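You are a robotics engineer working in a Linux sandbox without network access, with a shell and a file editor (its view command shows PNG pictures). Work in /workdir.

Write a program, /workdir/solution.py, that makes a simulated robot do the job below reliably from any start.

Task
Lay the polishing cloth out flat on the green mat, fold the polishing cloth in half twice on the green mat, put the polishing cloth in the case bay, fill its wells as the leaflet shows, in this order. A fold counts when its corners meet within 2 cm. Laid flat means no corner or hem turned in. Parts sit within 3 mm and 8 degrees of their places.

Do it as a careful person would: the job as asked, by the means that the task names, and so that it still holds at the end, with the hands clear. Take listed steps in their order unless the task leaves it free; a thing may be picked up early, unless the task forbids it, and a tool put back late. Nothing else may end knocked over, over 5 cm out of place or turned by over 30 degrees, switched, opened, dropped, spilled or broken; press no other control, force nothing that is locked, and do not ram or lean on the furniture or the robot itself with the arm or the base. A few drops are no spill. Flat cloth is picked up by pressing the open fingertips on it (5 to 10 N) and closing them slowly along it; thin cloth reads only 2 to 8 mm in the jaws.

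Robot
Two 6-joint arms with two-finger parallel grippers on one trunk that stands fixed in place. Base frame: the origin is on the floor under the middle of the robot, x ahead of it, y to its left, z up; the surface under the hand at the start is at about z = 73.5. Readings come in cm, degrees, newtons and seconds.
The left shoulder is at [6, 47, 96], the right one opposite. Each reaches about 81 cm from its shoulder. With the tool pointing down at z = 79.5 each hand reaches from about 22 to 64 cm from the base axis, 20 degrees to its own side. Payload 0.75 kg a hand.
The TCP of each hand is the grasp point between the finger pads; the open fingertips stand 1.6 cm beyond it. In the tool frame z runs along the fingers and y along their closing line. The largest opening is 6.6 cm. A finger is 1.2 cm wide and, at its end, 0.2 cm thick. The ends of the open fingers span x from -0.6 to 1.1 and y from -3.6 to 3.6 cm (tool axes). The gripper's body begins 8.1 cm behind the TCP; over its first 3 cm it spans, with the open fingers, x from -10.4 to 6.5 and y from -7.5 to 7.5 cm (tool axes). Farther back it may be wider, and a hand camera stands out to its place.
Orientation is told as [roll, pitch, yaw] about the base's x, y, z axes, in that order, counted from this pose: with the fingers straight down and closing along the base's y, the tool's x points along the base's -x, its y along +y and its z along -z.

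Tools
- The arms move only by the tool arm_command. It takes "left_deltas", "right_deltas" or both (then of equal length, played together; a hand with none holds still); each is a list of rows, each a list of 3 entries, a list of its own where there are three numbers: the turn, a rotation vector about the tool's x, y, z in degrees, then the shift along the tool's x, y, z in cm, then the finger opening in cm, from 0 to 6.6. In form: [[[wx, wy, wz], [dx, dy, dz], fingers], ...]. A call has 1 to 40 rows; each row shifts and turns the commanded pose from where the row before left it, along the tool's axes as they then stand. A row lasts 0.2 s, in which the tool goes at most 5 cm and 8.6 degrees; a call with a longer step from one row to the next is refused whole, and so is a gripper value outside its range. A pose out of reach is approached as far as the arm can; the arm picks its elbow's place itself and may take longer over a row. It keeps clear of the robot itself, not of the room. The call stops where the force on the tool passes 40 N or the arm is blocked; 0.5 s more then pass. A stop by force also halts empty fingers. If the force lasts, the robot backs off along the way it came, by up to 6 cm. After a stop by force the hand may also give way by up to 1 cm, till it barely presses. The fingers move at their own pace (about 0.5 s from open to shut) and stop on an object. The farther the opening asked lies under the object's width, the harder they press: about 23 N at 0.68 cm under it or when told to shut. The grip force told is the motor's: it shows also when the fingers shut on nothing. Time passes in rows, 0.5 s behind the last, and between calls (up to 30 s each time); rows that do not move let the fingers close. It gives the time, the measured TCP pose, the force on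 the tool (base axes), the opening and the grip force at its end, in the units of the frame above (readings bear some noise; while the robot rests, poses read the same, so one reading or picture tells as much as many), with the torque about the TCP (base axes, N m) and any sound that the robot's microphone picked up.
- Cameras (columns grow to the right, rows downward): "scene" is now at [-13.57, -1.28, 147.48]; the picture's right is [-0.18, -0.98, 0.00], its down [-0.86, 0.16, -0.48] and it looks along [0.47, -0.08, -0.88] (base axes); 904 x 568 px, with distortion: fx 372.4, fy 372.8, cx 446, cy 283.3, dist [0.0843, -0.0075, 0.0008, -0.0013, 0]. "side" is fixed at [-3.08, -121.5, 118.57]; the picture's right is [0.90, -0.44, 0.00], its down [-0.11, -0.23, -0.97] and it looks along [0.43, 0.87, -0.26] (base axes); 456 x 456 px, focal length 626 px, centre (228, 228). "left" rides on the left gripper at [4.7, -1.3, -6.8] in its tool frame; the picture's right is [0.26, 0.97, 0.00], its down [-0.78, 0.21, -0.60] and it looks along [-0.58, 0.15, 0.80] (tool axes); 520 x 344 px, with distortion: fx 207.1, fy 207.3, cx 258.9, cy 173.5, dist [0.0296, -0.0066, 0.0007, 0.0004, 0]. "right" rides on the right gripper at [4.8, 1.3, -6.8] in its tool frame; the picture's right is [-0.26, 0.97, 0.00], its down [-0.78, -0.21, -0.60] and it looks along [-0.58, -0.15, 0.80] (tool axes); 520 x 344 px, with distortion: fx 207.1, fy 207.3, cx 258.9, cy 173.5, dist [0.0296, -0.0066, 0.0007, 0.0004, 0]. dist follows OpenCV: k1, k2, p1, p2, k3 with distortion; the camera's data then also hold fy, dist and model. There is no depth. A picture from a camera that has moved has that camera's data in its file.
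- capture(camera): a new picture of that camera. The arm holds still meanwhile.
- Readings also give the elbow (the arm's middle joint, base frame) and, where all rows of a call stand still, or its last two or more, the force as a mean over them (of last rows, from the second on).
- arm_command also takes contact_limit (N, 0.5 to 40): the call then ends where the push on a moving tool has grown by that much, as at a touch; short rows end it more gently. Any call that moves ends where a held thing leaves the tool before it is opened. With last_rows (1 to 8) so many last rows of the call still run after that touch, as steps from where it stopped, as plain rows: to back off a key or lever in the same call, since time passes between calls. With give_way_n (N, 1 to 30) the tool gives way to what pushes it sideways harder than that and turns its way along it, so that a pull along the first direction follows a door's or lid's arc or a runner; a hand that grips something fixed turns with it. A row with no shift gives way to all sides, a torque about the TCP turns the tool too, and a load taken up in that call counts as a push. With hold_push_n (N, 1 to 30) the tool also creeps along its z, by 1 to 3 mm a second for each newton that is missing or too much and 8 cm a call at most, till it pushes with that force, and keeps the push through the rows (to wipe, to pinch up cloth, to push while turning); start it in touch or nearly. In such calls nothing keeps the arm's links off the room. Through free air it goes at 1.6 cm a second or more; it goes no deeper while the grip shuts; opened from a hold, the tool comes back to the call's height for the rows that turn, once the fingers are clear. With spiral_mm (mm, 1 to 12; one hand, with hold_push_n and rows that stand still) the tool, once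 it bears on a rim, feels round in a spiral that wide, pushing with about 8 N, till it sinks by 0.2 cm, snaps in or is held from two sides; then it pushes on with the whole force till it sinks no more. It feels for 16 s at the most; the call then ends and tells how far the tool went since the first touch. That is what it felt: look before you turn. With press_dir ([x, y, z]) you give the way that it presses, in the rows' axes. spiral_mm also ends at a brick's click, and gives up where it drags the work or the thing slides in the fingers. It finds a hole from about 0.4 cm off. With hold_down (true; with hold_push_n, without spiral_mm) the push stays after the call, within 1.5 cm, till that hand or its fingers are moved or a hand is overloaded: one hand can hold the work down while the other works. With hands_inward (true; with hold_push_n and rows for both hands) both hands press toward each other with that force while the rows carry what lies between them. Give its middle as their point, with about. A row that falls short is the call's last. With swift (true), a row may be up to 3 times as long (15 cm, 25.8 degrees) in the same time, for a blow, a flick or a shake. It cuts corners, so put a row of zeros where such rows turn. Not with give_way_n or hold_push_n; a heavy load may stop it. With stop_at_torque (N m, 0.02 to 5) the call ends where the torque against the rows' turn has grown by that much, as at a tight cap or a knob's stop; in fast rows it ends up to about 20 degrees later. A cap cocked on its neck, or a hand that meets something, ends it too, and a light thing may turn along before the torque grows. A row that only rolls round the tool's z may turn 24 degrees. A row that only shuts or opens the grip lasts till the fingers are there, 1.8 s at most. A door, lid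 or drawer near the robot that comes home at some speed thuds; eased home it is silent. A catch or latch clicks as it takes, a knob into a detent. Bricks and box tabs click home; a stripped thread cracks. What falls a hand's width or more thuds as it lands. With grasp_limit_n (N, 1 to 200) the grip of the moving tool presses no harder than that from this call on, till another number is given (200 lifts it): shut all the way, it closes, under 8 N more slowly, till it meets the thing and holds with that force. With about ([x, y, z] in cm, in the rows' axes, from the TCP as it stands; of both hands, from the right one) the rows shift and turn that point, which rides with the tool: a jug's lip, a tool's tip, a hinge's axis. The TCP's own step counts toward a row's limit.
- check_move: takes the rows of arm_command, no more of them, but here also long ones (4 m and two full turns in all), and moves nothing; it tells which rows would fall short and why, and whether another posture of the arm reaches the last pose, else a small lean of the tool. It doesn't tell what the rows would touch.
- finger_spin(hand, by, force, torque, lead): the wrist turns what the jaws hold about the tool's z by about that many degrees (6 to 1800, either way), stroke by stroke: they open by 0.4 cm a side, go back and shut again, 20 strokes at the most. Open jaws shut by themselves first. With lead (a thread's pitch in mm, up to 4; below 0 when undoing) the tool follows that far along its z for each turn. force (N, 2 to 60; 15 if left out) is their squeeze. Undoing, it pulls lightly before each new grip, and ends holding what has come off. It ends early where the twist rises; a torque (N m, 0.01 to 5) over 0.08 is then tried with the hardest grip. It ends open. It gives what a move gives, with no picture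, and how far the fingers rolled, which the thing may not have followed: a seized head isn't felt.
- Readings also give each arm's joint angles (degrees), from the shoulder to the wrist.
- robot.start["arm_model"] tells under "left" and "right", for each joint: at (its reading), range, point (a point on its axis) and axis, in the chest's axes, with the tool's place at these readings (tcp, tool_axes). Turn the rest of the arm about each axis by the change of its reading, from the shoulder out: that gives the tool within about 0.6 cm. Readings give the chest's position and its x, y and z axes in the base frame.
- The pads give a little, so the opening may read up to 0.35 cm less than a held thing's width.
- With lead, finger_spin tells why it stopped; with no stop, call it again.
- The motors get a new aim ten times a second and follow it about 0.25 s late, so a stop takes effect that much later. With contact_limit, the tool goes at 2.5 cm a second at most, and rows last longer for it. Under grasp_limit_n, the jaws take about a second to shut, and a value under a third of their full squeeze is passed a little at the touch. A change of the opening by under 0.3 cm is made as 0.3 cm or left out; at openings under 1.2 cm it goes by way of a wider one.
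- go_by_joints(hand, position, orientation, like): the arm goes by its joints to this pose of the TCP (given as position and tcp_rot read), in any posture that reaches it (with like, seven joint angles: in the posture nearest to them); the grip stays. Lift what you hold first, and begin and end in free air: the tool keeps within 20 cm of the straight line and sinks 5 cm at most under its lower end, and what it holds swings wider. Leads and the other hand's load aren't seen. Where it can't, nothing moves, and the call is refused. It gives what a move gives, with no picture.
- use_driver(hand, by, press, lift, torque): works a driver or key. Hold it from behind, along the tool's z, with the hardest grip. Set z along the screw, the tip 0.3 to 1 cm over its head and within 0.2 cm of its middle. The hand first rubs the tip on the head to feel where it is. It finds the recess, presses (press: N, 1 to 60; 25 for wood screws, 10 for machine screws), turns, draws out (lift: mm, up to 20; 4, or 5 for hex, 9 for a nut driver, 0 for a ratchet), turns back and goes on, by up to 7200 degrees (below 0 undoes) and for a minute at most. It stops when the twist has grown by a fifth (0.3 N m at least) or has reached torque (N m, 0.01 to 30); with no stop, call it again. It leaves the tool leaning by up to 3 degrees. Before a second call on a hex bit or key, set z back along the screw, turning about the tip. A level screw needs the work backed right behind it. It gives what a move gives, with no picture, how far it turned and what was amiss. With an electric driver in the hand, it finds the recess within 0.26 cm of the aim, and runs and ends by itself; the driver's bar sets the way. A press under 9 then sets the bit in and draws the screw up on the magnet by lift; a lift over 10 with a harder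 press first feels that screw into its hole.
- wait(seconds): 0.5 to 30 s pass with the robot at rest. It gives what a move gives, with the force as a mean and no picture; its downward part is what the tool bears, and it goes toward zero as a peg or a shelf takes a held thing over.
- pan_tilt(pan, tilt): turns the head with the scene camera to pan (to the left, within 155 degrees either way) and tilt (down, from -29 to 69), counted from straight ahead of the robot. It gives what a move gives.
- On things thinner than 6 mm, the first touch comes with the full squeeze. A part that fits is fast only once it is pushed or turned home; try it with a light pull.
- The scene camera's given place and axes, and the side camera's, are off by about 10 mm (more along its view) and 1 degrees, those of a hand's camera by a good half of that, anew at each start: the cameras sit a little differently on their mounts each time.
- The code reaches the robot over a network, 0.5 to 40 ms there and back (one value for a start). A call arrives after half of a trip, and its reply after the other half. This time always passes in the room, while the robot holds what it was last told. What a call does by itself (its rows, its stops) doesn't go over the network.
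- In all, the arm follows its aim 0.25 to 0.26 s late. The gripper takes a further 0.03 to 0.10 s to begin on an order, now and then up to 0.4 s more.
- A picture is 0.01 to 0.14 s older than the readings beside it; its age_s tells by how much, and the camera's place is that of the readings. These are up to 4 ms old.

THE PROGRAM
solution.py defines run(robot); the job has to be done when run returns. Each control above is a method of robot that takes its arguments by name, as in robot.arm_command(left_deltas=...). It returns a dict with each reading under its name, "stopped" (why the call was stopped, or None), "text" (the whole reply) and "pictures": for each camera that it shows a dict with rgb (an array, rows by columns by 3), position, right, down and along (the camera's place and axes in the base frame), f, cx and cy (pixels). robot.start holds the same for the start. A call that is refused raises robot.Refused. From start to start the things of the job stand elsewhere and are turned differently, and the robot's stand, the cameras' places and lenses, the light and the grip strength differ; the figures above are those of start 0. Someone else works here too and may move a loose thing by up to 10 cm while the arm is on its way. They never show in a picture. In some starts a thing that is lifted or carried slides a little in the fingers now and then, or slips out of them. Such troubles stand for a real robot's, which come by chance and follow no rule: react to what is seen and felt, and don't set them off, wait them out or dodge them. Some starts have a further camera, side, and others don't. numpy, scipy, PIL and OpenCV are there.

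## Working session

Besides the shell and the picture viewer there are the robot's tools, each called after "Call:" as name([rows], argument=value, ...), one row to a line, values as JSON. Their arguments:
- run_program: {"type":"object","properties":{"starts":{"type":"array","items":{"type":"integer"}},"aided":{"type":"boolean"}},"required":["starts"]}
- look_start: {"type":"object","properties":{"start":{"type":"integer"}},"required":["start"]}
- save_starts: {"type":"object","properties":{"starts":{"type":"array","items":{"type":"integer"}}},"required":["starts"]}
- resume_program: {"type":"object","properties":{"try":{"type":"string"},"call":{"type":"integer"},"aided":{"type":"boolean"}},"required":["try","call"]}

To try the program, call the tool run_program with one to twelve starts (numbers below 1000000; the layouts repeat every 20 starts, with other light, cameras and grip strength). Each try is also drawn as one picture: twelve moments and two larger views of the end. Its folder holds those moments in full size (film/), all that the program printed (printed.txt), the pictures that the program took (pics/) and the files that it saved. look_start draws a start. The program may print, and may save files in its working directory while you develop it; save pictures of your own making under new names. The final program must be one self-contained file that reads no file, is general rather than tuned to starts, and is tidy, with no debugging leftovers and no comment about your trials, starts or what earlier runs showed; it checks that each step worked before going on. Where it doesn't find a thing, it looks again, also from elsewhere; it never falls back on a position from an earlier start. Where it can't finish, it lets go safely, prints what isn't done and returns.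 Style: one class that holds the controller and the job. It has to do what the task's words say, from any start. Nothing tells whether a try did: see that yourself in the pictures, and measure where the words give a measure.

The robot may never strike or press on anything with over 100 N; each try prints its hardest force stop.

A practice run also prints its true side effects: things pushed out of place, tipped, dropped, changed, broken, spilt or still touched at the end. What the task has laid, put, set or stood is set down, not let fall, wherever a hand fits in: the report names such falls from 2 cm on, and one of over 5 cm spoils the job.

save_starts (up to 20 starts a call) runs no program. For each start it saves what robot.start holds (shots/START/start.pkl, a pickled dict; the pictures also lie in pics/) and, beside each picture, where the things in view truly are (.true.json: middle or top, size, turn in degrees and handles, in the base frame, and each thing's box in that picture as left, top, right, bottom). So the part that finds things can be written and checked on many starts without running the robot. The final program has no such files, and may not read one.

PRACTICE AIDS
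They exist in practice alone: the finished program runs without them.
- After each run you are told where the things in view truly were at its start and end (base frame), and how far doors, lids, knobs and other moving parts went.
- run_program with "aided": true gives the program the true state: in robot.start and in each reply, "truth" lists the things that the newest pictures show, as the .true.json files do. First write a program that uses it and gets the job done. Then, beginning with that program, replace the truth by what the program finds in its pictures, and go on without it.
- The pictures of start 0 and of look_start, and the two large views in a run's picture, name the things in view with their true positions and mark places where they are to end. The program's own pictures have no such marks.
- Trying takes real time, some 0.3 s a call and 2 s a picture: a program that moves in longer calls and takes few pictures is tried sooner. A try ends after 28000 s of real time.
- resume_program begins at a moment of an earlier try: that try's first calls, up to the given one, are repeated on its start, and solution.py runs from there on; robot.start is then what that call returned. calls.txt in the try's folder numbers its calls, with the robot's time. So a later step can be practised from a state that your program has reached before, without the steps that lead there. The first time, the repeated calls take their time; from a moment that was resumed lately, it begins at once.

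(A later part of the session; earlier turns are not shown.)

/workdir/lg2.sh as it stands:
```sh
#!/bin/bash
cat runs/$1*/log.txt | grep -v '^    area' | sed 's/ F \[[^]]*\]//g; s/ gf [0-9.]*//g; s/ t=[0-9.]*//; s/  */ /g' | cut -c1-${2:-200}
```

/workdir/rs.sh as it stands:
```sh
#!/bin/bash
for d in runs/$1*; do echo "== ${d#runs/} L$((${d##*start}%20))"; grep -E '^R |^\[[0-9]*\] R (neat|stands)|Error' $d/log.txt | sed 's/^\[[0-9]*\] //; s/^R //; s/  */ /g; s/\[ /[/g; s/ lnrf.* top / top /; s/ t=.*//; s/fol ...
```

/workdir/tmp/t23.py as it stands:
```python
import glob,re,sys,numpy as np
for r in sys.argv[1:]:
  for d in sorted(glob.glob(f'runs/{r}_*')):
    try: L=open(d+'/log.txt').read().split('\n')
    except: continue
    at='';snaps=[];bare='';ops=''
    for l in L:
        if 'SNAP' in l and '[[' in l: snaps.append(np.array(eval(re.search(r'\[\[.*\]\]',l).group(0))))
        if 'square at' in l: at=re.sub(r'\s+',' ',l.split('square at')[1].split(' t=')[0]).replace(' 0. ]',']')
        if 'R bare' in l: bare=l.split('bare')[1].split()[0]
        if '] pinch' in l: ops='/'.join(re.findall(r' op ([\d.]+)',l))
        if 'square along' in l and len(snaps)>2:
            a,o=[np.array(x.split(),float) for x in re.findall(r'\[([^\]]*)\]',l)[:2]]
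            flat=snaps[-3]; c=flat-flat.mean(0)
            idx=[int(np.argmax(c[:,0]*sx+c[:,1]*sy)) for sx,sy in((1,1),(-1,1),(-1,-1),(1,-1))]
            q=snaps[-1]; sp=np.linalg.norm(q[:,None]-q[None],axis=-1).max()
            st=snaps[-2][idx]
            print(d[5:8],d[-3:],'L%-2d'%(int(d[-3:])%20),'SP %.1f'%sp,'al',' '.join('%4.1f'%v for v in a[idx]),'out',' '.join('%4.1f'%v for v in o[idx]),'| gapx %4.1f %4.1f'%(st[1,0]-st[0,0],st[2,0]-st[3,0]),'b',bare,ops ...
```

Call:
run_program(starts=[700,702,704,706,707,710,711,712,716,717,718,719], aided=true)

```text
start 700: the program ran to its end; ended at 323 s after 262 calls; force stops 1, the hardest at 40 N; side effects: none; picture: runs/111_start700/film.png
truly, at the start (base frame, cm): polishing cloth middle [51.6, 38.3, 74.9], its own corners [[55.9, 45.3, 72.0], [48.5, 39.7, 73.6], [42.5, 30.1, 73.6], [62.6, 35.6, 73.6]], 27% lying open; green mat top [51.0, 6.0, 73.7], turned -90.0 degrees; case bay top [56.5, -25.0, 73.9], turned -90.0 degrees; lens spray middle [32.7, -27.9, 77.9], turned 76.0 degrees; dust blower middle [41.3, -27.2, 77.9], turned -83.0 degrees; swab tube middle [33.1, -17.2, 77.3], turned -169.0 degrees; dusting brush middle [42.0, -33.4, 77.1], turned -109.0 degrees; grease pot middle [41.3, -20.6, 75.3], turned 159.0 degrees; colour filter middle [36.6, -38.0, 75.1], turned -121.0 degrees; colour filter middle [49.2, -49.6, 75.1], turned 172.0 degrees; optics care case middle [56.5, -30.0, 74.7], turned -90.0 degrees; narrow copper plate middle [37.0, -49.5, 74.9], turned -90.0 degrees; wide copper plate middle [37.0, -54.5, 74.9], turned -90.0 degrees; plate rest middle [37.0, -58.5, 74.1], turned 0.0 degrees; lower cell frame middle [47.0, -60.0, 74.1], turned -90.0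 degrees; wide copper plate middle [37.0, -61.3, 74.9], turned -90.0 degrees
truly, at the end (base frame, cm): polishing cloth middle [44.5, 5.9, 74.1], its own corners [[50.7, 13.8, 74.0], [52.1, 13.2, 73.9], [52.8, 9.9, 73.8], [51.0, 13.3, 74.1]], 28% lying open; green mat top [51.0, 6.0, 73.7], turned -90.0 degrees; case bay top [56.5, -25.0, 73.9], turned -90.0 degrees; lens spray middle [32.7, -27.9, 77.9], turned 76.0 degrees; dust blower middle [41.3, -27.2, 77.9], turned -83.0 degrees; swab tube middle [33.1, -17.2, 77.3], turned -169.0 degrees; dusting brush middle [42.0, -33.4, 77.1], turned -109.0 degrees; grease pot middle [41.3, -20.6, 75.3], turned 159.0 degrees; colour filter middle [36.6, -38.0, 75.1], turned -121.0 degrees; colour filter middle [49.2, -49.6, 75.1], turned 172.0 degrees; narrow copper plate middle [37.0, -49.5, 74.9], turned -90.0 degrees; wide copper plate middle [37.0, -54.5, 74.9], turned -90.0 degrees; plate rest middle [37.0, -58.5, 74.1], turned 0.0 degrees; wide copper plate middle [37.0, -61.3, 74.9], turned -90.0 degrees; narrow copper plate middle [37.0, -66.7, 74.9], turned -90.0 degrees; lower cell frame middle [47.0, -60.0, 74.1], turned -90.0 degrees

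start 702: the program ran to its end; ended at 308 s after 252 calls; force stops 2, the hardest at 40 N; side effects: none; picture: runs/111_start702/film.png
truly, at the start (base frame, cm): polishing cloth middle [46.0, 44.3, 74.4], its own corners [[39.5, 51.6, 64.7], [42.0, 45.5, 73.6], [42.3, 31.7, 73.6], [52.9, 46.0, 73.8]], 24% lying open; green mat top [46.0, 11.0, 73.7], turned -90.0 degrees; case bay top [51.5, -20.0, 73.9], turned -90.0 degrees; lens spray middle [27.3, -31.8, 77.9], turned 96.0 degrees; dust blower middle [34.7, -25.2, 77.9], turned -6.0 degrees; swab tube middle [39.6, -44.9, 77.3], turned 174.0 degrees; dusting brush middle [33.4, -31.0, 77.1], turned 93.0 degrees; grease pot middle [27.3, -12.3, 75.3], turned -8.0 degrees; colour filter middle [34.8, -18.8, 75.1], turned -117.0 degrees; colour filter middle [34.9, -37.1, 75.1], turned 33.0 degrees; optics care case middle [51.5, -25.0, 74.7], turned -90.0 degrees; narrow copper plate middle [32.0, -44.5, 74.9], turned -90.0 degrees; wide copper plate middle [32.0, -49.5, 74.9], turned -90.0 degrees; plate rest middle [32.0, -53.5, 74.1], turned 0.0 degrees; leaflet middle [77.0, -18.2, 86.8], turned -90.0 degrees; lower cell frame middle [42.0, -55.0, 74.1], turned -90.0 degrees
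truly, at the end (base frame, cm): polishing cloth middle [41.3, 7.6, 74.3], its own corners [[49.0, 15.3, 74.0], [48.6, 14.4, 73.8], [48.2, 11.7, 73.8], [49.2, 13.6, 74.5]], 27% lying open; green mat top [46.0, 11.0, 73.7], turned -90.0 degrees; case bay top [51.5, -20.0, 73.9], turned -90.0 degrees; lens spray middle [27.3, -31.8, 77.9], turned 96.0 degrees; dust blower middle [34.7, -25.2, 77.9], turned -6.0 degrees; swab tube middle [39.6, -44.9, 77.3], turned 174.0 degrees; dusting brush middle [33.4, -31.0, 77.1], turned 93.0 degrees; grease pot middle [27.3, -12.3, 75.3], turned -8.0 degrees; colour filter middle [34.8, -18.8, 75.1], turned -117.0 degrees; colour filter middle [34.9, -37.1, 75.1], turned 33.0 degrees; narrow copper plate middle [32.0, -44.5, 74.9], turned -90.0 degrees; wide copper plate middle [32.0, -49.5, 74.9], turned -90.0 degrees; wide copper plate middle [32.0, -56.3, 74.9], turned -90.0 degrees; plate rest middle [32.0, -53.5, 74.1], turned 0.0 degrees; narrow copper plate middle [32.0, -61.7, 74.9], turned -90.0 degrees; lower cell frame middle [42.0, -55.0, 74.1], turned -90.0 degrees

start 704: the program ran to its end; ended at 295 s after 229 calls; force stops 0; side effects: none; picture: runs/111_start704/film.png
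truly, at the start (base frame, cm): polishing cloth middle [50.1, 27.2, 75.3], its own corners [[50.8, 34.2, 73.6], [46.3, 26.8, 73.6], [49.2, 13.9, 73.8], [59.5, 32.4, 73.6]], 26% lying open; green mat top [51.0, 1.0, 73.7], turned -90.0 degrees; case bay top [56.5, -30.0, 73.9], turned -90.0 degrees; lens spray middle [31.9, -44.8, 77.9], turned -91.0 degrees; dust blower middle [39.4, -31.6, 77.9], turned 161.0 degrees; swab tube middle [41.1, -40.1, 77.3], turned 78.0 degrees; dusting brush middle [38.8, -25.9, 77.1], turned -176.0 degrees; grease pot middle [33.8, -20.1, 75.3], turned -129.0 degrees; colour filter middle [33.2, -39.1, 75.1], turned -27.0 degrees; colour filter middle [32.5, -31.4, 75.1], turned -113.0 degrees; optics care case middle [56.5, -35.0, 74.7], turned -90.0 degrees; narrow copper plate middle [37.0, -54.5, 74.9], turned -90.0 degrees; wide copper plate middle [37.0, -59.5, 74.9], turned -90.0 degrees; leaflet middle [79.9, -35.2, 86.8], turned -96.0 degrees; lower cell frame middle [47.0, -65.0, 74.1], turned -90.0 degrees; plate rest middle [37.0, -63.5, 74.1], turned 0.0 degrees
truly, at the end (base frame, cm): polishing cloth middle [42.0, 8.1, 74.1], its own corners [[49.5, 15.6, 74.1], [48.9, 14.9, 73.9], [49.3, 13.0, 73.8], [48.9, 15.3, 74.2]], 27% lying open; green mat top [51.0, 1.0, 73.7], turned -90.0 degrees; case bay top [56.5, -30.0, 73.9], turned -90.0 degrees; lens spray middle [31.9, -44.8, 77.9], turned -91.0 degrees; dust blower middle [39.4, -31.6, 77.9], turned 161.0 degrees; swab tube middle [41.1, -40.1, 77.3], turned 78.0 degrees; dusting brush middle [38.8, -25.9, 77.1], turned -176.0 degrees; grease pot middle [33.8, -20.1, 75.3], turned -129.0 degrees; colour filter middle [33.2, -39.1, 75.1], turned -27.0 degrees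; colour filter middle [32.5, -31.4, 75.1], turned -113.0 degrees; narrow copper plate middle [37.0, -54.5, 74.9], turned -90.0 degrees; wide copper plate middle [37.0, -59.5, 74.9], turned -90.0 degrees; plate rest middle [37.0, -63.5, 74.1], turned 0.0 degrees; wide copper plate middle [37.0, -66.3, 74.9], turned -90.0 degrees; narrow copper plate middle [37.0, -71.7, 74.9], turned -90.0 degrees; lower cell frame middle [47.0, -65.0, 74.1], turned -90.0 degrees

start 706: the program ran to its end; ended at 305 s after 248 calls; force stops 0; side effects: none; picture: runs/111_start706/film.png
truly, at the start (base frame, cm): polishing cloth middle [48.9, 33.3, 75.1], its own corners [[54.1, 39.4, 74.1], [46.3, 36.4, 73.6], [38.2, 24.5, 73.8], [60.5, 33.7, 73.6]], 31% lying open; green mat top [46.0, 6.0, 73.7], turned -90.0 degrees; case bay top [51.5, -25.0, 73.9], turned -90.0 degrees; lens spray middle [27.2, -37.1, 77.9], turned 3.0 degrees; dust blower middle [35.7, -38.6, 77.9], turned -172.0 degrees; swab tube middle [27.4, -18.0, 77.3], turned 63.0 degrees; dusting brush middle [33.2, -16.8, 77.1], turned 59.0 degrees; grease pot middle [36.1, -29.6, 75.3], turned 61.0 degrees; colour filter middle [42.8, -48.6, 75.1], turned 167.0 degrees; colour filter middle [29.3, -22.8, 75.1], turned -178.0 degrees; optics care case middle [51.5, -30.0, 74.7], turned -90.0 degrees; narrow copper plate middle [32.0, -49.5, 74.9], turned -90.0 degrees; wide copper plate middle [32.0, -54.5, 74.9], turned -90.0 degrees; leaflet middle [77.6, -19.7, 86.8], turned -93.0 degrees
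truly, at the end (base frame, cm): polishing cloth middle [39.8, 9.3, 74.2], its own corners [[47.2, 16.9, 74.0], [46.4, 16.8, 73.8], [47.6, 13.4, 73.9], [46.2, 16.7, 74.4]], 28% lying open; green mat top [46.0, 6.0, 73.7], turned -90.0 degrees; case bay top [51.5, -25.0, 73.9], turned -90.0 degrees; lens spray middle [27.2, -37.1, 77.9], turned 3.0 degrees; dust blower middle [35.7, -38.6, 77.9], turned -172.0 degrees; swab tube middle [27.4, -18.0, 77.3], turned 63.0 degrees; dusting brush middle [33.2, -16.8, 77.1], turned 59.0 degrees; grease pot middle [36.1, -29.6, 75.3], turned 61.0 degrees; colour filter middle [42.8, -48.6, 75.1], turned 167.0 degrees; colour filter middle [29.3, -22.8, 75.1], turned -178.0 degrees; narrow copper plate middle [32.0, -49.5, 74.9], turned -90.0 degrees; wide copper plate middle [32.0, -54.5, 74.9], turned -90.0 degrees; plate rest middle [32.0, -58.5, 74.1], turned 0.0 degrees; wide copper plate middle [32.0, -61.3, 74.9], turned -90.0 degrees; narrow copper plate middle [32.0, -66.7, 74.9], turned -90.0 degrees; lower cell frame middle [42.0, -60.0, 74.1], turned -90.0 degrees

start 707: the program ran to its end; ended at 270 s after 220 calls; force stops 0; side effects: none; picture: runs/111_start707/film.png
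truly, at the start (base frame, cm): polishing cloth middle [44.8, 22.6, 75.2], its own corners [[48.9, 28.4, 74.7], [41.8, 24.7, 73.6], [36.3, 14.6, 73.8], [55.6, 21.6, 73.6]], 25% lying open; green mat top [51.0, -4.0, 73.7], turned -90.0 degrees; case bay top [56.5, -35.0, 73.9], turned -90.0 degrees; lens spray middle [33.5, -46.0, 77.9], turned -143.0 degrees; dust blower middle [41.6, -35.1, 77.9], turned -109.0 degrees; swab tube middle [30.6, -26.1, 77.3], turned -20.0 degrees; dusting brush middle [32.9, -50.8, 77.1], turned 14.0 degrees; grease pot middle [36.7, -27.6, 75.3], turned 53.0 degrees; colour filter middle [40.0, -41.1, 75.1], turned -78.0 degrees; colour filter middle [34.5, -39.5, 75.1], turned -114.0 degrees; optics care case middle [56.5, -40.0, 74.7], turned -90.0 degrees; narrow copper plate middle [37.0, -59.5, 74.9], turned -90.0 degrees; wide copper plate middle [37.0, -64.5, 74.9], turned -90.0 degrees; leaflet middle [81.0, -27.8, 86.8], turned -91.0 degrees; plate rest middle [37.0, -68.5, 74.1], turned 0.0 degrees
truly, at the end (base frame, cm): polishing cloth middle [42.8, -1.0, 74.2], its own corners [[49.9, 6.6, 74.2], [49.2, 4.0, 74.3], [51.5, 3.2, 73.8], [48.6, 5.9, 74.4]], 27% lying open; green mat top [51.0, -4.0, 73.7], turned -90.0 degrees; case bay top [56.5, -35.0, 73.9], turned -90.0 degrees; lens spray middle [33.5, -46.0, 77.9], turned -143.0 degrees; dust blower middle [41.6, -35.1, 77.9], turned -109.0 degrees; swab tube middle [30.6, -26.1, 77.3], turned -20.0 degrees; dusting brush middle [32.9, -50.8, 77.1], turned 14.0 degrees; grease pot middle [36.7, -27.6, 75.3], turned 53.0 degrees; colour filter middle [40.0, -41.1, 75.1], turned -78.0 degrees; colour filter middle [34.5, -39.5, 75.1], turned -114.0 degrees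; narrow copper plate middle [37.0, -59.5, 74.9], turned -90.0 degrees; wide copper plate middle [37.0, -64.5, 74.9], turned -90.0 degrees; plate rest middle [37.0, -68.5, 74.1], turned 0.0 degrees; wide copper plate middle [37.0, -71.3, 74.9], turned -90.0 degrees; optics care case middle [56.5, -40.0, 74.7], turned -90.0 degrees; narrow copper plate middle [37.0, -76.7, 74.9], turned -90.0 degrees

start 710: the program ran to its end; ended at 240 s after 193 calls; force stops 1, the hardest at 40 N; side effects: none; picture: runs/111_start710/film.png
truly, at the start (base frame, cm): polishing cloth middle [52.9, 33.4, 75.2], its own corners [[55.8, 40.5, 74.0], [49.8, 33.8, 73.6], [48.8, 22.7, 73.8], [61.7, 35.8, 73.6]], 23% lying open; green mat top [46.0, 11.0, 73.7], turned -90.0 degrees; case bay top [51.5, -20.0, 73.9], turned -90.0 degrees; lens spray middle [38.0, -10.2, 77.9], turned 1.0 degrees; dust blower middle [35.4, -16.2, 77.9], turned -95.0 degrees; swab tube middle [35.5, -36.8, 77.3], turned -8.0 degrees; dusting brush middle [28.3, -29.5, 77.1], turned -26.0 degrees; grease pot middle [29.6, -22.3, 75.3], turned -70.0 degrees; colour filter middle [34.3, -31.9, 75.1], turned 98.0 degrees; colour filter middle [28.8, -14.8, 75.1], turned 86.0 degrees; optics care case middle [51.5, -25.0, 74.7], turned -90.0 degrees; narrow copper plate middle [32.0, -44.5, 74.9], turned -90.0 degrees; wide copper plate middle [32.0, -49.5, 74.9], turned -90.0 degrees
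truly, at the end (base frame, cm): polishing cloth middle [40.6, 10.0, 75.3], its own corners [[46.3, 16.5, 74.1], [45.0, 15.4, 74.5], [41.4, 11.3, 73.8], [43.9, 17.9, 73.8]], 21% lying open; green mat top [46.0, 11.0, 73.7], turned -90.0 degrees; case bay top [51.5, -20.0, 73.9], turned -90.0 degrees; lens spray middle [38.0, -10.2, 77.9], turned 1.0 degrees; dust blower middle [35.4, -16.2, 77.9], turned -95.0 degrees; swab tube middle [35.5, -36.8, 77.3], turned -8.0 degrees; dusting brush middle [28.3, -29.5, 77.1], turned -26.0 degrees; grease pot middle [29.6, -22.3, 75.3], turned -70.0 degrees; colour filter middle [34.3, -31.9, 75.1], turned 98.0 degrees; colour filter middle [28.8, -14.8, 75.1], turned 86.0 degrees; narrow copper plate middle [32.0, -44.5, 74.9], turned -90.0 degrees; wide copper plate middle [32.0, -49.5, 74.9], turned -90.0 degrees; wide copper plate middle [32.0, -56.3, 74.9], turned -90.0 degrees; plate rest middle [32.0, -53.5, 74.1], turned 0.0 degrees; narrow copper plate middle [32.0, -61.7, 74.9], turned -90.0 degrees; lower cell frame middle [42.0, -55.0, 74.1], turned -90.0 degrees

start 711: the program ran to its end; ended at 283 s after 231 calls; force stops 1, the hardest at 40 N; side effects: none; picture: runs/111_start711/film.png
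truly, at the start (base frame, cm): polishing cloth middle [51.0, 36.2, 75.2], its own corners [[56.2, 41.9, 74.3], [47.5, 38.7, 73.6], [40.8, 27.7, 73.9], [62.0, 33.3, 73.6]], 28% lying open; green mat top [51.0, 11.0, 73.7], turned -90.0 degrees; case bay top [56.5, -20.0, 73.9], turned -90.0 degrees; lens spray middle [39.2, -21.0, 77.9], turned -94.0 degrees; dust blower middle [41.4, -31.5, 77.9], turned 17.0 degrees; swab tube middle [43.1, -42.2, 77.3], turned -54.0 degrees; dusting brush middle [41.6, -13.8, 77.1], turned -69.0 degrees; grease pot middle [49.8, -44.0, 75.3], turned 5.0 degrees; colour filter middle [32.0, -37.3, 75.1], turned -30.0 degrees; colour filter middle [35.0, -28.4, 75.1], turned -117.0 degrees; narrow copper plate middle [37.0, -44.5, 74.9], turned -90.0 degrees; optics care case middle [56.5, -25.0, 74.7], turned -90.0 degrees; wide copper plate middle [37.0, -49.5, 74.9], turned -90.0 degrees; plate rest middle [37.0, -53.5, 74.1], turned 0.0 degrees; wide copper plate middle [37.0, -56.3, 74.9], turned -90.0 degrees
truly, at the end (base frame, cm): polishing cloth middle [42.8, 11.5, 75.5], its own corners [[49.6, 15.1, 73.8], [50.2, 14.9, 73.8], [50.8, 10.7, 74.0], [46.1, 15.1, 73.8]], 19% lying open; green mat top [51.0, 11.0, 73.7], turned -90.0 degrees; case bay top [56.5, -20.0, 73.9], turned -90.0 degrees; lens spray middle [39.2, -21.0, 77.9], turned -94.0 degrees; dust blower middle [41.4, -31.5, 77.9], turned 17.0 degrees; swab tube middle [43.1, -42.2, 77.3], turned -54.0 degrees; dusting brush middle [41.6, -13.8, 77.1], turned -69.0 degrees; grease pot middle [49.8, -44.0, 75.3], turned 5.0 degrees; colour filter middle [32.0, -37.3, 75.1], turned -30.0 degrees; colour filter middle [35.0, -28.4, 75.1], turned -117.0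 degrees; narrow copper plate middle [37.0, -44.5, 74.9], turned -90.0 degrees; wide copper plate middle [37.0, -49.5, 74.9], turned -90.0 degrees; wide copper plate middle [37.0, -56.3, 74.9], turned -90.0 degrees; plate rest middle [37.0, -53.5, 74.1], turned 0.0 degrees; narrow copper plate middle [37.0, -61.7, 74.9], turned -90.0 degrees; lower cell frame middle [47.0, -55.0, 74.1], turned -90.0 degrees

start 712: the program ran to its end; ended at 247 s after 189 calls; force stops 0; side effects: none; picture: runs/111_start712/film.png
truly, at the start (base frame, cm): polishing cloth middle [50.8, 38.4, 75.1], its own corners [[52.9, 45.4, 74.0], [47.3, 39.9, 73.6], [49.0, 25.7, 73.8], [61.3, 42.4, 73.6]], 27% lying open; green mat top [51.0, 11.0, 73.7], turned -90.0 degrees; case bay top [56.5, -20.0, 73.9], turned -90.0 degrees; lens spray middle [41.3, -34.6, 77.9], turned -125.0 degrees; dust blower middle [42.2, -20.0, 77.9], turned -95.0 degrees; swab tube middle [50.9, -44.0, 77.3], turned -162.0 degrees; dusting brush middle [41.7, -12.5, 77.1], turned -78.0 degrees; grease pot middle [33.4, -24.7, 75.3], turned 11.0 degrees; colour filter middle [34.7, -33.0, 75.1], turned -140.0 degrees; colour filter middle [34.5, -16.0, 75.1], turned 169.0 degrees; optics care case middle [56.5, -25.0, 74.7], turned -90.0 degrees; narrow copper plate middle [37.0, -44.5, 74.9], turned -90.0 degrees; wide copper plate middle [37.0, -49.5, 74.9], turned -90.0 degrees; plate rest middle [37.0, -53.5, 74.1], turned 0.0 degrees; wide copper plate middle [37.0, -56.3, 74.9], turned -90.0 degrees
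truly, at the end (base frame, cm): polishing cloth middle [43.2, 9.3, 73.8], its own corners [[28.9, 24.5, 74.0], [28.1, -4.6, 74.3], [57.1, -6.2, 73.8], [58.4, 23.7, 73.9]], 99% lying open; green mat top [51.0, 11.0, 73.7], turned -90.0 degrees; case bay top [56.5, -20.0, 73.9], turned -90.0 degrees; lens spray middle [41.3, -34.6, 77.9], turned -125.0 degrees; dust blower middle [42.2, -20.0, 77.9], turned -95.0 degrees; swab tube middle [50.9, -44.0, 77.3], turned -162.0 degrees; dusting brush middle [41.7, -12.5, 77.1], turned -78.0 degrees; grease pot middle [33.4, -24.7, 75.3], turned 11.0 degrees; colour filter middle [34.7, -33.0, 75.1], turned -140.0 degrees; colour filter middle [34.5, -16.0, 75.1], turned 169.0 degrees; wide copper plate middle [37.0, -49.5, 74.9], turned -90.0 degrees; narrow copper plate middle [37.0, -44.5, 74.9], turned -90.0 degrees; wide copper plate middle [37.0, -56.3, 74.9], turned -90.0 degrees; plate rest middle [37.0, -53.5, 74.1], turned 0.0 degrees; narrow copper plate middle [37.0, -61.7, 74.9], turned -90.0 degrees; lower cell frame middle [47.0, -55.0, 74.1], turned -90.0 degrees

start 716: the program ran to its end; ended at 318 s after 261 calls; force stops 1, the hardest at 40 N; side effects: none; picture: runs/111_start716/film.png
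truly, at the start (base frame, cm): polishing cloth middle [53.9, 31.5, 75.1], its own corners [[58.1, 37.3, 74.4], [50.8, 34.1, 73.6], [44.5, 22.0, 73.8], [65.3, 31.5, 73.6]], 29% lying open; green mat top [51.0, 6.0, 73.7], turned -90.0 degrees; case bay top [56.5, -25.0, 73.9], turned -90.0 degrees; lens spray middle [40.6, -23.8, 77.9], turned 167.0 degrees; dust blower middle [41.1, -33.0, 77.9], turned -13.0 degrees; swab tube middle [41.8, -40.3, 77.3], turned -88.0 degrees; dusting brush middle [33.5, -26.9, 77.1], turned 90.0 degrees; grease pot middle [31.8, -33.6, 75.3], turned 25.0 degrees; colour filter middle [59.1, -48.8, 75.1], turned -75.0 degrees; colour filter middle [41.4, -15.6, 75.1], turned 53.0 degrees; optics care case middle [56.5, -30.0, 74.7], turned -90.0 degrees; narrow copper plate middle [37.0, -49.5, 74.9], turned -90.0 degrees; wide copper plate middle [37.0, -54.5, 74.9], turned -90.0 degrees
truly, at the end (base frame, cm): polishing cloth middle [42.6, 8.6, 74.6], its own corners [[43.2, 12.7, 73.8], [41.8, 11.8, 73.8], [54.5, 10.3, 73.8], [50.4, 11.4, 75.4]], 30% lying open; green mat top [51.0, 6.0, 73.7], turned -90.0 degrees; case bay top [56.5, -25.0, 73.9], turned -90.0 degrees; lens spray middle [40.6, -23.8, 77.9], turned 167.0 degrees; dust blower middle [41.1, -33.0, 77.9], turned -13.0 degrees; swab tube middle [41.8, -40.3, 77.3], turned -88.0 degrees; dusting brush middle [33.5, -26.9, 77.1], turned 90.0 degrees; grease pot middle [31.8, -33.6, 75.3], turned 25.0 degrees; colour filter middle [59.1, -48.8, 75.1], turned -75.0 degrees; colour filter middle [41.4, -15.6, 75.1], turned 53.0 degrees; narrow copper plate middle [37.0, -49.5, 74.9], turned -90.0 degrees; wide copper plate middle [37.0, -54.5, 74.9], turned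 -90.0 degrees; plate rest middle [37.0, -58.5, 74.1], turned 0.0 degrees; wide copper plate middle [37.0, -61.3, 74.9], turned -90.0 degrees; narrow copper plate middle [37.0, -66.7, 74.9], turned -90.0 degrees; lower cell frame middle [47.0, -60.0, 74.1], turned -90.0 degrees

start 717: the program ran to its end; ended at 158 s after 120 calls; force stops 0; side effects: none; picture: runs/111_start717/film.png
truly, at the start (base frame, cm): polishing cloth middle [44.2, 39.7, 74.5], its own corners [[40.0, 45.6, 63.8], [41.1, 39.7, 73.6], [39.2, 27.4, 73.6], [52.0, 40.5, 73.6]], 22% lying open; green mat top [46.0, 6.0, 73.7], turned -90.0 degrees; case bay top [51.5, -25.0, 73.9], turned -90.0 degrees; lens spray middle [26.7, -16.2, 77.9], turned -145.0 degrees; dust blower middle [31.6, -36.1, 77.9], turned 172.0 degrees; swab tube middle [31.1, -28.8, 77.3], turned 33.0 degrees; dusting brush middle [38.8, -39.2, 77.1], turned -89.0 degrees; grease pot middle [33.9, -17.9, 75.3], turned -84.0 degrees; colour filter middle [27.8, -42.2, 75.1], turned -81.0 degrees; colour filter middle [36.6, -24.0, 75.1], turned -114.0 degrees; optics care case middle [51.5, -30.0, 74.7], turned -90.0 degrees; narrow copper plate middle [32.0, -49.5, 74.9], turned -90.0 degrees; wide copper plate middle [32.0, -54.5, 74.9], turned -90.0 degrees; leaflet middle [76.0, -25.0, 86.8], turned -89.0 degrees
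truly, at the end (base frame, cm): polishing cloth middle [38.8, 6.2, 74.0], its own corners [[44.5, 21.3, 73.8], [45.8, -8.0, 73.8], [46.0, -8.8, 74.3], [45.4, 20.8, 74.3]], 51% lying open; green mat top [46.0, 6.0, 73.7], turned -90.0 degrees; case bay top [51.5, -25.0, 73.9], turned -90.0 degrees; lens spray middle [26.7, -16.2, 77.9], turned -145.0 degrees; dust blower middle [31.6, -36.1, 77.9], turned 172.0 degrees; swab tube middle [31.1, -28.8, 77.3], turned 33.0 degrees; dusting brush middle [38.8, -39.2, 77.1], turned -89.0 degrees; grease pot middle [33.9, -17.9, 75.3], turned -84.0 degrees; colour filter middle [27.8, -42.2, 75.1], turned -81.0 degrees; colour filter middle [36.6, -24.0, 75.1], turned -114.0 degrees; narrow copper plate middle [32.0, -49.5, 74.9], turned -90.0 degrees; wide copper plate middle [32.0, -54.5, 74.9], turned -90.0 degrees; plate rest middle [32.0, -58.5, 74.1], turned 0.0 degrees; wide copper plate middle [32.0, -61.3, 74.9], turned -90.0 degrees; narrow copper plate middle [32.0, -66.7, 74.9], turned -90.0 degrees; lower cell frame middle [42.0, -60.0, 74.1], turned -90.0 degrees

start 718: the program ran to its end; ended at 278 s after 227 calls; force stops 1, the hardest at 40 N; side effects: none; picture: runs/111_start718/film.png
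truly, at the start (base frame, cm): polishing cloth middle [54.7, 29.1, 75.2], its own corners [[58.4, 35.3, 74.8], [51.5, 30.9, 73.6], [46.8, 17.5, 73.8], [65.4, 31.6, 73.6]], 29% lying open; green mat top [51.0, 1.0, 73.7], turned -90.0 degrees; case bay top [56.5, -30.0, 73.9], turned -90.0 degrees; lens spray middle [42.5, -37.4, 77.9], turned -29.0 degrees; dust blower middle [39.7, -30.0, 77.9], turned 77.0 degrees; swab tube middle [30.9, -32.7, 77.3], turned 176.0 degrees; dusting brush middle [33.3, -27.3, 77.1], turned 138.0 degrees; grease pot middle [33.4, -38.2, 75.3], turned -158.0 degrees; colour filter middle [34.6, -45.6, 75.1], turned -137.0 degrees; colour filter middle [37.0, -22.0, 75.1], turned 104.0 degrees; optics care case middle [56.5, -35.0, 74.7], turned -90.0 degrees; narrow copper plate middle [37.0, -54.5, 74.9], turned -90.0 degrees; wide copper plate middle [37.0, -59.5, 74.9], turned -90.0 degrees; leaflet middle [82.5, -31.5, 86.8], turned -100.0 degrees
truly, at the end (base frame, cm): polishing cloth middle [42.1, 7.5, 74.7], its own corners [[50.4, 13.1, 73.9], [47.6, 15.1, 73.9], [49.6, 12.8, 73.8], [44.5, 13.0, 74.9]], 22% lying open; green mat top [51.0, 1.0, 73.7], turned -90.0 degrees; case bay top [56.5, -30.0, 73.9], turned -90.0 degrees; lens spray middle [42.5, -37.4, 77.9], turned -29.0 degrees; dust blower middle [39.7, -30.0, 77.9], turned 77.0 degrees; swab tube middle [30.9, -32.7, 77.3], turned 176.0 degrees; dusting brush middle [33.3, -27.3, 77.1], turned 138.0 degrees; grease pot middle [33.4, -38.2, 75.3], turned -158.0 degrees; colour filter middle [34.6, -45.6, 75.1], turned -137.0 degrees; colour filter middle [37.0, -22.0, 75.1], turned 104.0 degrees; narrow copper plate middle [37.0, -54.5, 74.9], turned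 -90.0 degrees; wide copper plate middle [37.0, -59.5, 74.9], turned -90.0 degrees; plate rest middle [37.0, -63.5, 74.1], turned 0.0 degrees; wide copper plate middle [37.0, -66.3, 74.9], turned -90.0 degrees; narrow copper plate middle [37.0, -71.7, 74.9], turned -90.0 degrees; lower cell frame middle [47.0, -65.0, 74.1], turned -90.0 degrees

start 719: the program ran to its end; ended at 233 s after 183 calls; force stops 0; side effects: none; picture: runs/111_start719/film.png
truly, at the start (base frame, cm): polishing cloth middle [54.1, 36.4, 74.0], its own corners [[49.9, 42.3, 64.3], [50.6, 35.6, 73.6], [52.3, 21.6, 73.6], [65.8, 40.3, 70.2]], 29% lying open; green mat top [51.0, 1.0, 73.7], turned -90.0 degrees; case bay top [56.5, -30.0, 73.9], turned -90.0 degrees; lens spray middle [33.3, -28.9, 77.9], turned -7.0 degrees; dust blower middle [39.3, -36.7, 77.9], turned -105.0 degrees; swab tube middle [30.3, -50.6, 77.3], turned -45.0 degrees; dusting brush middle [41.6, -29.7, 77.1], turned -76.0 degrees; grease pot middle [38.9, -44.9, 75.3], turned -172.0 degrees; colour filter middle [31.4, -34.9, 75.1], turned -80.0 degrees; colour filter middle [37.0, -22.0, 75.1], turned 81.0 degrees; optics care case middle [56.5, -35.0, 74.7], turned -90.0 degrees; narrow copper plate middle [37.0, -54.5, 74.9], turned -90.0 degrees; wide copper plate middle [37.0, -59.5, 74.9], turned -90.0 degrees
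truly, at the end (base frame, cm): polishing cloth middle [42.4, 10.5, 75.1], its own corners [[50.1, 13.5, 73.8], [47.5, 13.9, 73.8], [44.4, 11.1, 73.9], [49.6, 13.9, 73.8]], 16% lying open; green mat top [51.0, 1.0, 73.7], turned -90.0 degrees; case bay top [56.5, -30.0, 73.9], turned -90.0 degrees; lens spray middle [33.3, -28.9, 77.9], turned -7.0 degrees; dust blower middle [39.3, -36.7, 77.9], turned -105.0 degrees; swab tube middle [30.3, -50.6, 77.3], turned -45.0 degrees; dusting brush middle [41.6, -29.7, 77.1], turned -76.0 degrees; grease pot middle [38.9, -44.9, 75.3], turned -172.0 degrees; colour filter middle [31.4, -34.9, 75.1], turned -80.0 degrees; colour filter middle [37.0, -22.0, 75.1], turned 81.0 degrees; narrow copper plate middle [37.0, -54.5, 74.9], turned -90.0 degrees; wide copper plate middle [37.0, -59.5, 74.9], turned -90.0 degrees; plate rest middle [37.0, -63.5, 74.1], turned 0.0 degrees; wide copper plate middle [37.0, -66.3, 74.9], turned -90.0 degrees; narrow copper plate middle [37.0, -71.7, 74.9], turned -90.0 degrees; lower cell frame middle [47.0, -65.0, 74.1], turned -90.0 degrees
```

```bash
cd /workdir && ./rs.sh 111 900; python3 tmp/t23.py 111
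```

```text
== 111_start700 L0
draw; A@96/27.9; spread; pull; flat@154 a866 top 0.6 over -1.3 #4; F1 0.21/0.23 a440 [15.2 30.2] @188 #5; p 0.18 0.00; p 0.27; p 0.29 0.27; F2 0.29/0.27 a232 [15.4 16.8] SP 3.72 @272 #6; stow False 0.20 a238 [16.5 16.5] SP 4.43 @319 #7;  [stops f1 l0 s0]
== 111_start702 L2
draw; A@95/28.5; spread; pull; flat@152 a867 top 0.5 over -2.2 #4; F1 0.20/0.22 a443 [15.4 30. ] @187 #5; p 0.26 0.39; p 0.32 0.39; F2 0.32/0.39 a229 [15.7 16.3] SP 2.88 @255 #6; stow False 0.19 a232 [15.9 16.9] SP 3.69 @304 #7;  [stops f2 l0 s0]
== 111_start704 L4
draw; A@98/29.1; spread; flat@132 a871 top 0.6 over -0.1 #3; F1 0.24/0.21 a443 [15. 30.3] @169 #4; p 0.17 0.28; p 0.32 0.28; F2 0.32/0.28 a230 [15.5 15.7] SP 2.44 @242 #5; stow False 0.17 a233 [15.4 16.2] SP 2.62 @292 #6;  [stops f0 l0 s1]
== 111_start706 L6
draw; A@93/29.4; pull; flat@122 a876 top 0.5 over -0.4 #3; F1 0.22 a448 [15.3 30.6] @170 #4; p 0.15 0.24; p 0.36 0.24; F2 0.36/0.24 a231 [15.8 16. ] SP 3.02 @247 #5; stow False 0.18 a232 [15.3 16.5] SP 3.62 @302 #6;  [stops f0 l1 s0]
== 111_start707 L7
draw; A@92/28.5; spread; flat@122 a872 top 0.7 over 0.1 #3; F1 0.21/0.22 a449 [15.4 30.3] @157 #4; p 0.17 0.35; p 0.35 0.35; F2 0.35/0.35 a228 [15.9 15.9] SP 3.79 @225 #5; stow False 0.20 a235 [15.9 16.1] SP 4.01 @266 #6;  [stops f0 l0 s1]
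== 111_start710 L10
draw; A@100/28.4; pull; flat@137 a875 top 0.5 over -2.5 #3; F1 0.23/0.28 a443 [15.2 30.3] @170 #4; p 0.16 0.30; p 0.28 0.30; F2 0.28/0.30 a195 [14.8 16.1] SP 7.15 @236 #5;  [stops f1 l0 s1]
== 111_start711 L11
draw; A@97/28.7; spread; pull; flat@162 a864 top 0.7 over -0.8 #4; F1 0.24 a439 [15.2 30.8] @208 #5; p 0.15 0.32; p 0.36 0.32; F2 0.36/0.32 a164 [12.2 18.2] SP 6.44 @280 #6;  [stops f1 l1 s1]
== 111_start712 L12
draw; A@98/28.5; spread; pull; B@185/29.1; B@241/28.5; timeout;  [stops f0 l0 s0]
== 111_start716 L16
draw; A@99/28.4; spread; pull; flat@159 a869 top 1.1 over -0.6 #4; F1 0.26/0.22 a445 [15.1 30.4] @192 #5; p 0.13 0.33; p 0.22 0.33; F2 0.22/0.33 a249 [16.4 19.8] SP 12.71 @266 #6; stow False 0.20 a244 [16.4 20.2] SP 12.79 @314 #7;  [stops f1 l0 s0]
== 111_start717 L17
draw; A@91/28.5; spread; flat@121 a869 top 0.6 over 0.5 #3; F1 0.18/0.23 a421 [14.7 30. ] @155 #4;  [stops f0 l0 s0]
== 111_start718 L18
draw; A@93/27.6; spread; pull; flat@150 a868 top 0.6 over -2.2 #4; F1 0.22/0.30 a440 [15. 30.2] @184 #5; p 0.26 0.00; p 0.33; p 0.37 0.33; F2 0.37/0.33 a187 [13.9 16.3] SP 5.98 @274 #6;  [stops f1 l1 s1]
== 111_start719 L19
draw; A@95/28.2; spread; flat@128 a869 top 0.7 over 0.1 #3; F1 0.25/0.21 a447 [15.3 30.3] @162 #4; p 0.15 0.27; p 0.40 0.27; F2 0.40/0.27 a144 [10. 17.4] SP 6.19 @229 #5;  [stops f0 l0 s1]
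111 700 L0  SP 3.7 al -0.8 -0.9  0.3  1.3 out -0.3  1.2  0.8 -1.8 | gapx -0.1 -0.5 b 1.10 0.29/0.27  [-6.05 -3.92] 0 cost 10 rolls [-12. 15.]
111 702 L2  SP 2.9 al  0.5  0.5 -0.2 -0.7 out -0.8  1.3  0.7 -1.3 | gapx -0.1 -0.2 b 1.65 0.32/0.39  [-4.36 -8.08] 0 cost 9 rolls [-3. 18.]
111 704 L4  SP 2.4 al  0.4  0.3 -0.5 -0.0 out -0.5  1.1  0.6 -1.3 | gapx  0.1 -0.2 b 1.15 0.32/0.28  [-9. 1.99] 0 cost 9 rolls [ 0. 15.]
111 706 L6  SP 3.0 al -0.7  1.0 -0.6  0.4 out  1.0  0.3  0.6 -1.8 | gapx  0.0 -0.4 b 1.20 0.36/0.24  [-5.99 -2.03] 0 cost 8 rolls [ 3. 18.]
111 707 L7  SP 3.8 al -1.2  0.1 -0.6  1.8 out  0.4  1.7 -0.6 -1.5 | gapx  0.0 -1.5 b 0.90 0.35/0.35  [-7.46 -2.14] 0 cost 7 rolls [ 9. 33.]
111 710 L10 SP 7.2 al -0.2  2.1  0.9 -2.8 out  2.6  1.2  0.1 -4.0 | gapx -0.1  0.0 b 1.95 0.28/0.3  [-6.01 -7.99] 0 cost 9 rolls [ 0. 12.]
111 711 L11 SP 6.4 al -3.1  0.4  1.0  1.6 out  1.1  1.1  0.9 -3.3 | gapx  1.8 -0.3 b 2.10 0.36/0.32  [-7.62 -7.89] 0 cost 11 rolls [-9. 9.]
111 716 L16 SP 12.7 al  2.8 -4.3 -5.6  7.1 out  0.3  0.6 -0.3 -0.7 | gapx -0.1 -0.3 b 1.85 0.22/0.33  [-5.98 -4.03] 0 cost 10 rolls [-12. 18.]
111 718 L18 SP 6.0 al -3.5  2.4 -0.4  1.6 out -0.5 -0.4  1.6 -0.7 | gapx  0.0 -0.5 b 1.05 0.37/0.33  [-7.49 2.05] 0 cost 9 rolls [-3. 15.]
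111 719 L19 SP 6.2 al  1.7  2.2 -0.4 -3.5 out  0.8  0.4  0.8 -2.0 | gapx -0.1 -0.1 b 1.50 0.4/0.27  [-9.01 1.97] 0 cost 9 rolls [ 0. 18.]
```

```bash
cd /workdir && cat tmp/cu2.py; ls runs/111_start704; ./lg2.sh 111_start704 200 | tail -40
```

```text
import sys,glob,cv2,numpy as np
rows=[]
for r in sys.argv[1:]:
    r,a,b=r.split(':'); fs=sorted(glob.glob(f'runs/{r}/cu_*.png'))[int(a):int(b)]
    ims=[cv2.resize(cv2.imread(f),(200,200)) for f in fs]; ims+=[ims[0]*0]*(8-len(ims)); rows.append(np.hstack(ims))
cv2.imwrite('tmp/m.png',np.vstack(rows))
calls.txt
cu_00.png
cu_01.png
cu_02.png
film
film.png
log.txt
pics
printed.txt
snap_00.pkl
snap_01.pkl
snap_02.pkl
snap_03.pkl
snap_04.pkl
snap_05.pkl
snap_06.pkl
solution.py
state_00.pkl
state_01.pkl
state_02.pkl
state_03.pkl
state_04.pkl
state_05.pkl
state_06.pkl
top_00.png
top_01.png
top_02.png
top_03.png
top_04.png
top_05.png
top_06.png
[126] SNAP 4 see [[-3.5, 17.5, 0.1], [-3.4, -11.7, 0.1], [-3.2, -11.8, 0.4], [-3.6, 17.7, 0.2]] top 74.6 open 0.52
R fold_once True 0.24/0.21 a443 [15. 30.3] @169 #4
fold1 gaps 0.4 0.2
[129] far left scene [-2.9 3.16 0.1 ] [-17.9 3.01 0.1 ]
[143] slid 1.7,14 1.8,9 1.2,6 0.9,7 0.7,8 | l at [-6.2 3.1 0.3] lag [-2.4 -1. -1.4] yaw 3 lean 9 op 4.62
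[146] R bare 1.15
[148] hem [-3.37 3.15 0.1 ] fold [-17.92 3.01 0.1 ] width 14.55
[157] miss [array([-0.34, 0.25]), array([-0.02, -0.16])]
[158] miss [array([-0.05, -0.13]), array([-0.02, -0.17])]
[158] down off [array([0.05, 0.13, 0.03]), array([0.02, 0.17, 0.12])] | l at [-3.5 3.3 0.2] lag [-0.1 0.5 -1.7] yaw 0 lean 6 op 3.95 | r at [-17.3 3.2 0.5] lag [-0.7 -0. -1.3] yaw 1 lean 31 op 5.25
R p 0.17 0.28
[161] pinch | l at [-3.8 3.4 1.3] lag [ 0.2 -0.2 1.4] yaw 1 lean 5 op 0.17 | r at [-17.2 2.3 1.3] lag [-0.1 0.7 1.6] yaw 1 lean 31 op 0.28
[171] pleat off [ 0.14 -0.33 0.49] away 8 | l at [-6.3 2.7 0.6] lag [-0.2 0.3 -0.2] yaw 0 lean 6 op 3.95 | r at [-16.9 2.4 1.8] lag [-0.4 0.6 1.1] yaw 1 lean 38 op 0.28
R p 0.32 0.28
[173] pinch | l at [-6.7 3.3 1.5] lag [ 0.4 -0.2 1.2] yaw 1 lean 5 op 0.32 | r at [-16.9 2.4 1.8] lag [-0.4 0.6 1.1] yaw 1 lean 38 op 0.28
[174] apart 2.3 | l at [-6.7 3.3 1.5] lag [ 0.4 -0.2 1.2] yaw 1 lean 5 op 0.32 | r at [-16.9 2.4 1.8] lag [-0.4 0.6 1.1] yaw 1 lean 38 op 0.28
[174] R square at [-9. 1.99 0. ] 0 cost 9 rolls [ 0. 15.]
[180] laid | l at [-5.2 1.6 0.8] lag [-0.1 0. 0.5] yaw -1 lean 6 op 0.32 | r at [-16. 1.5 1. ] lag [-0.2 0.9 1.4] yaw -7 lean 39 op 0.24
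 [182] TEXT left hand out of reach, approached as far as the arm can: row 2 (row 2: joint 2 at its end (1 is at the shoulder); short by 0.5 cm and 0.0 degrees)
[185] SNAP 5 see [[-1.4, 14.7, 0.4], [-2.2, 14.2, 0.1], [-1.7, 12.3, 0.1], [-1.3, 13.1, 0.5]] top 75.5 open 0.26
R fold_again True 0.32/0.28 a230 [15.5 15.7] SP 2.44 @242 #5
square along [ 0.3 -0.5 -0. 0.4] out [ 1.1 0.6 -1.3 -0.5]
[187] case 0.86 seen 278 [ 5.72 -36.32 2. ] yaw 0.3
[187] dust blower 0.71 [-11.77 -32.47 -0.2 ]
[187] lens spray 0.76 [-18.97 -46.01 -0.2 ]
[187] dusting brush 0.65 [-11.87 -27.06 -0.2 ]
[187] swab tube 0.76 [ -9.69 -41.34 -0.2 ]
[187] grease pot 0.87 [-17.06 -21.12 -0.2 ]
[187] green filter 0.87 [-18.15 -32.69 -0.2 ]
[187] red filter 0.78 [-17.17 -40.77 -0.2 ]
[189] case seen 282 change [ 1.08 -0.59 0.35 -0.54 0.62 0.06]
[202] miss [array([-0.39, -0.5 ])]
[203] miss [array([-0.06, -0.01])]
[203] down off [array([0.06, 0.01, 0.16])] | r at [-8.9 0.5 0.4] lag [-0.7 -0.2 -1.9] yaw -3 lean 13 op 2.48
[206] pinch | r at [-9.2 -0.1 1.3] lag [0.2 0.6 1.5] yaw -3 lean 12 op 0.17
[219] miss [array([-0.4 , -0.28])]
[220] miss [array([-0.28, -0.06])]
[224] slid 1.3,13 0.9,14 0.8,13 0.7,12 | r at [-8.4 10.1 0.8] lag [-2.5 0.7 -1.4] yaw 56 lean 39 op 0.0
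[227] SNAP 6 see [[-1.5, 14.6, 0.4], [-2.1, 13.9, 0.2], [-1.7, 12.0, 0.1], [-2.1, 14.3, 0.5]] top 75.6 open 0.27
R stow_cloth False 0.17 a233 [15.4 16.2] SP 2.62 @292 #6
```

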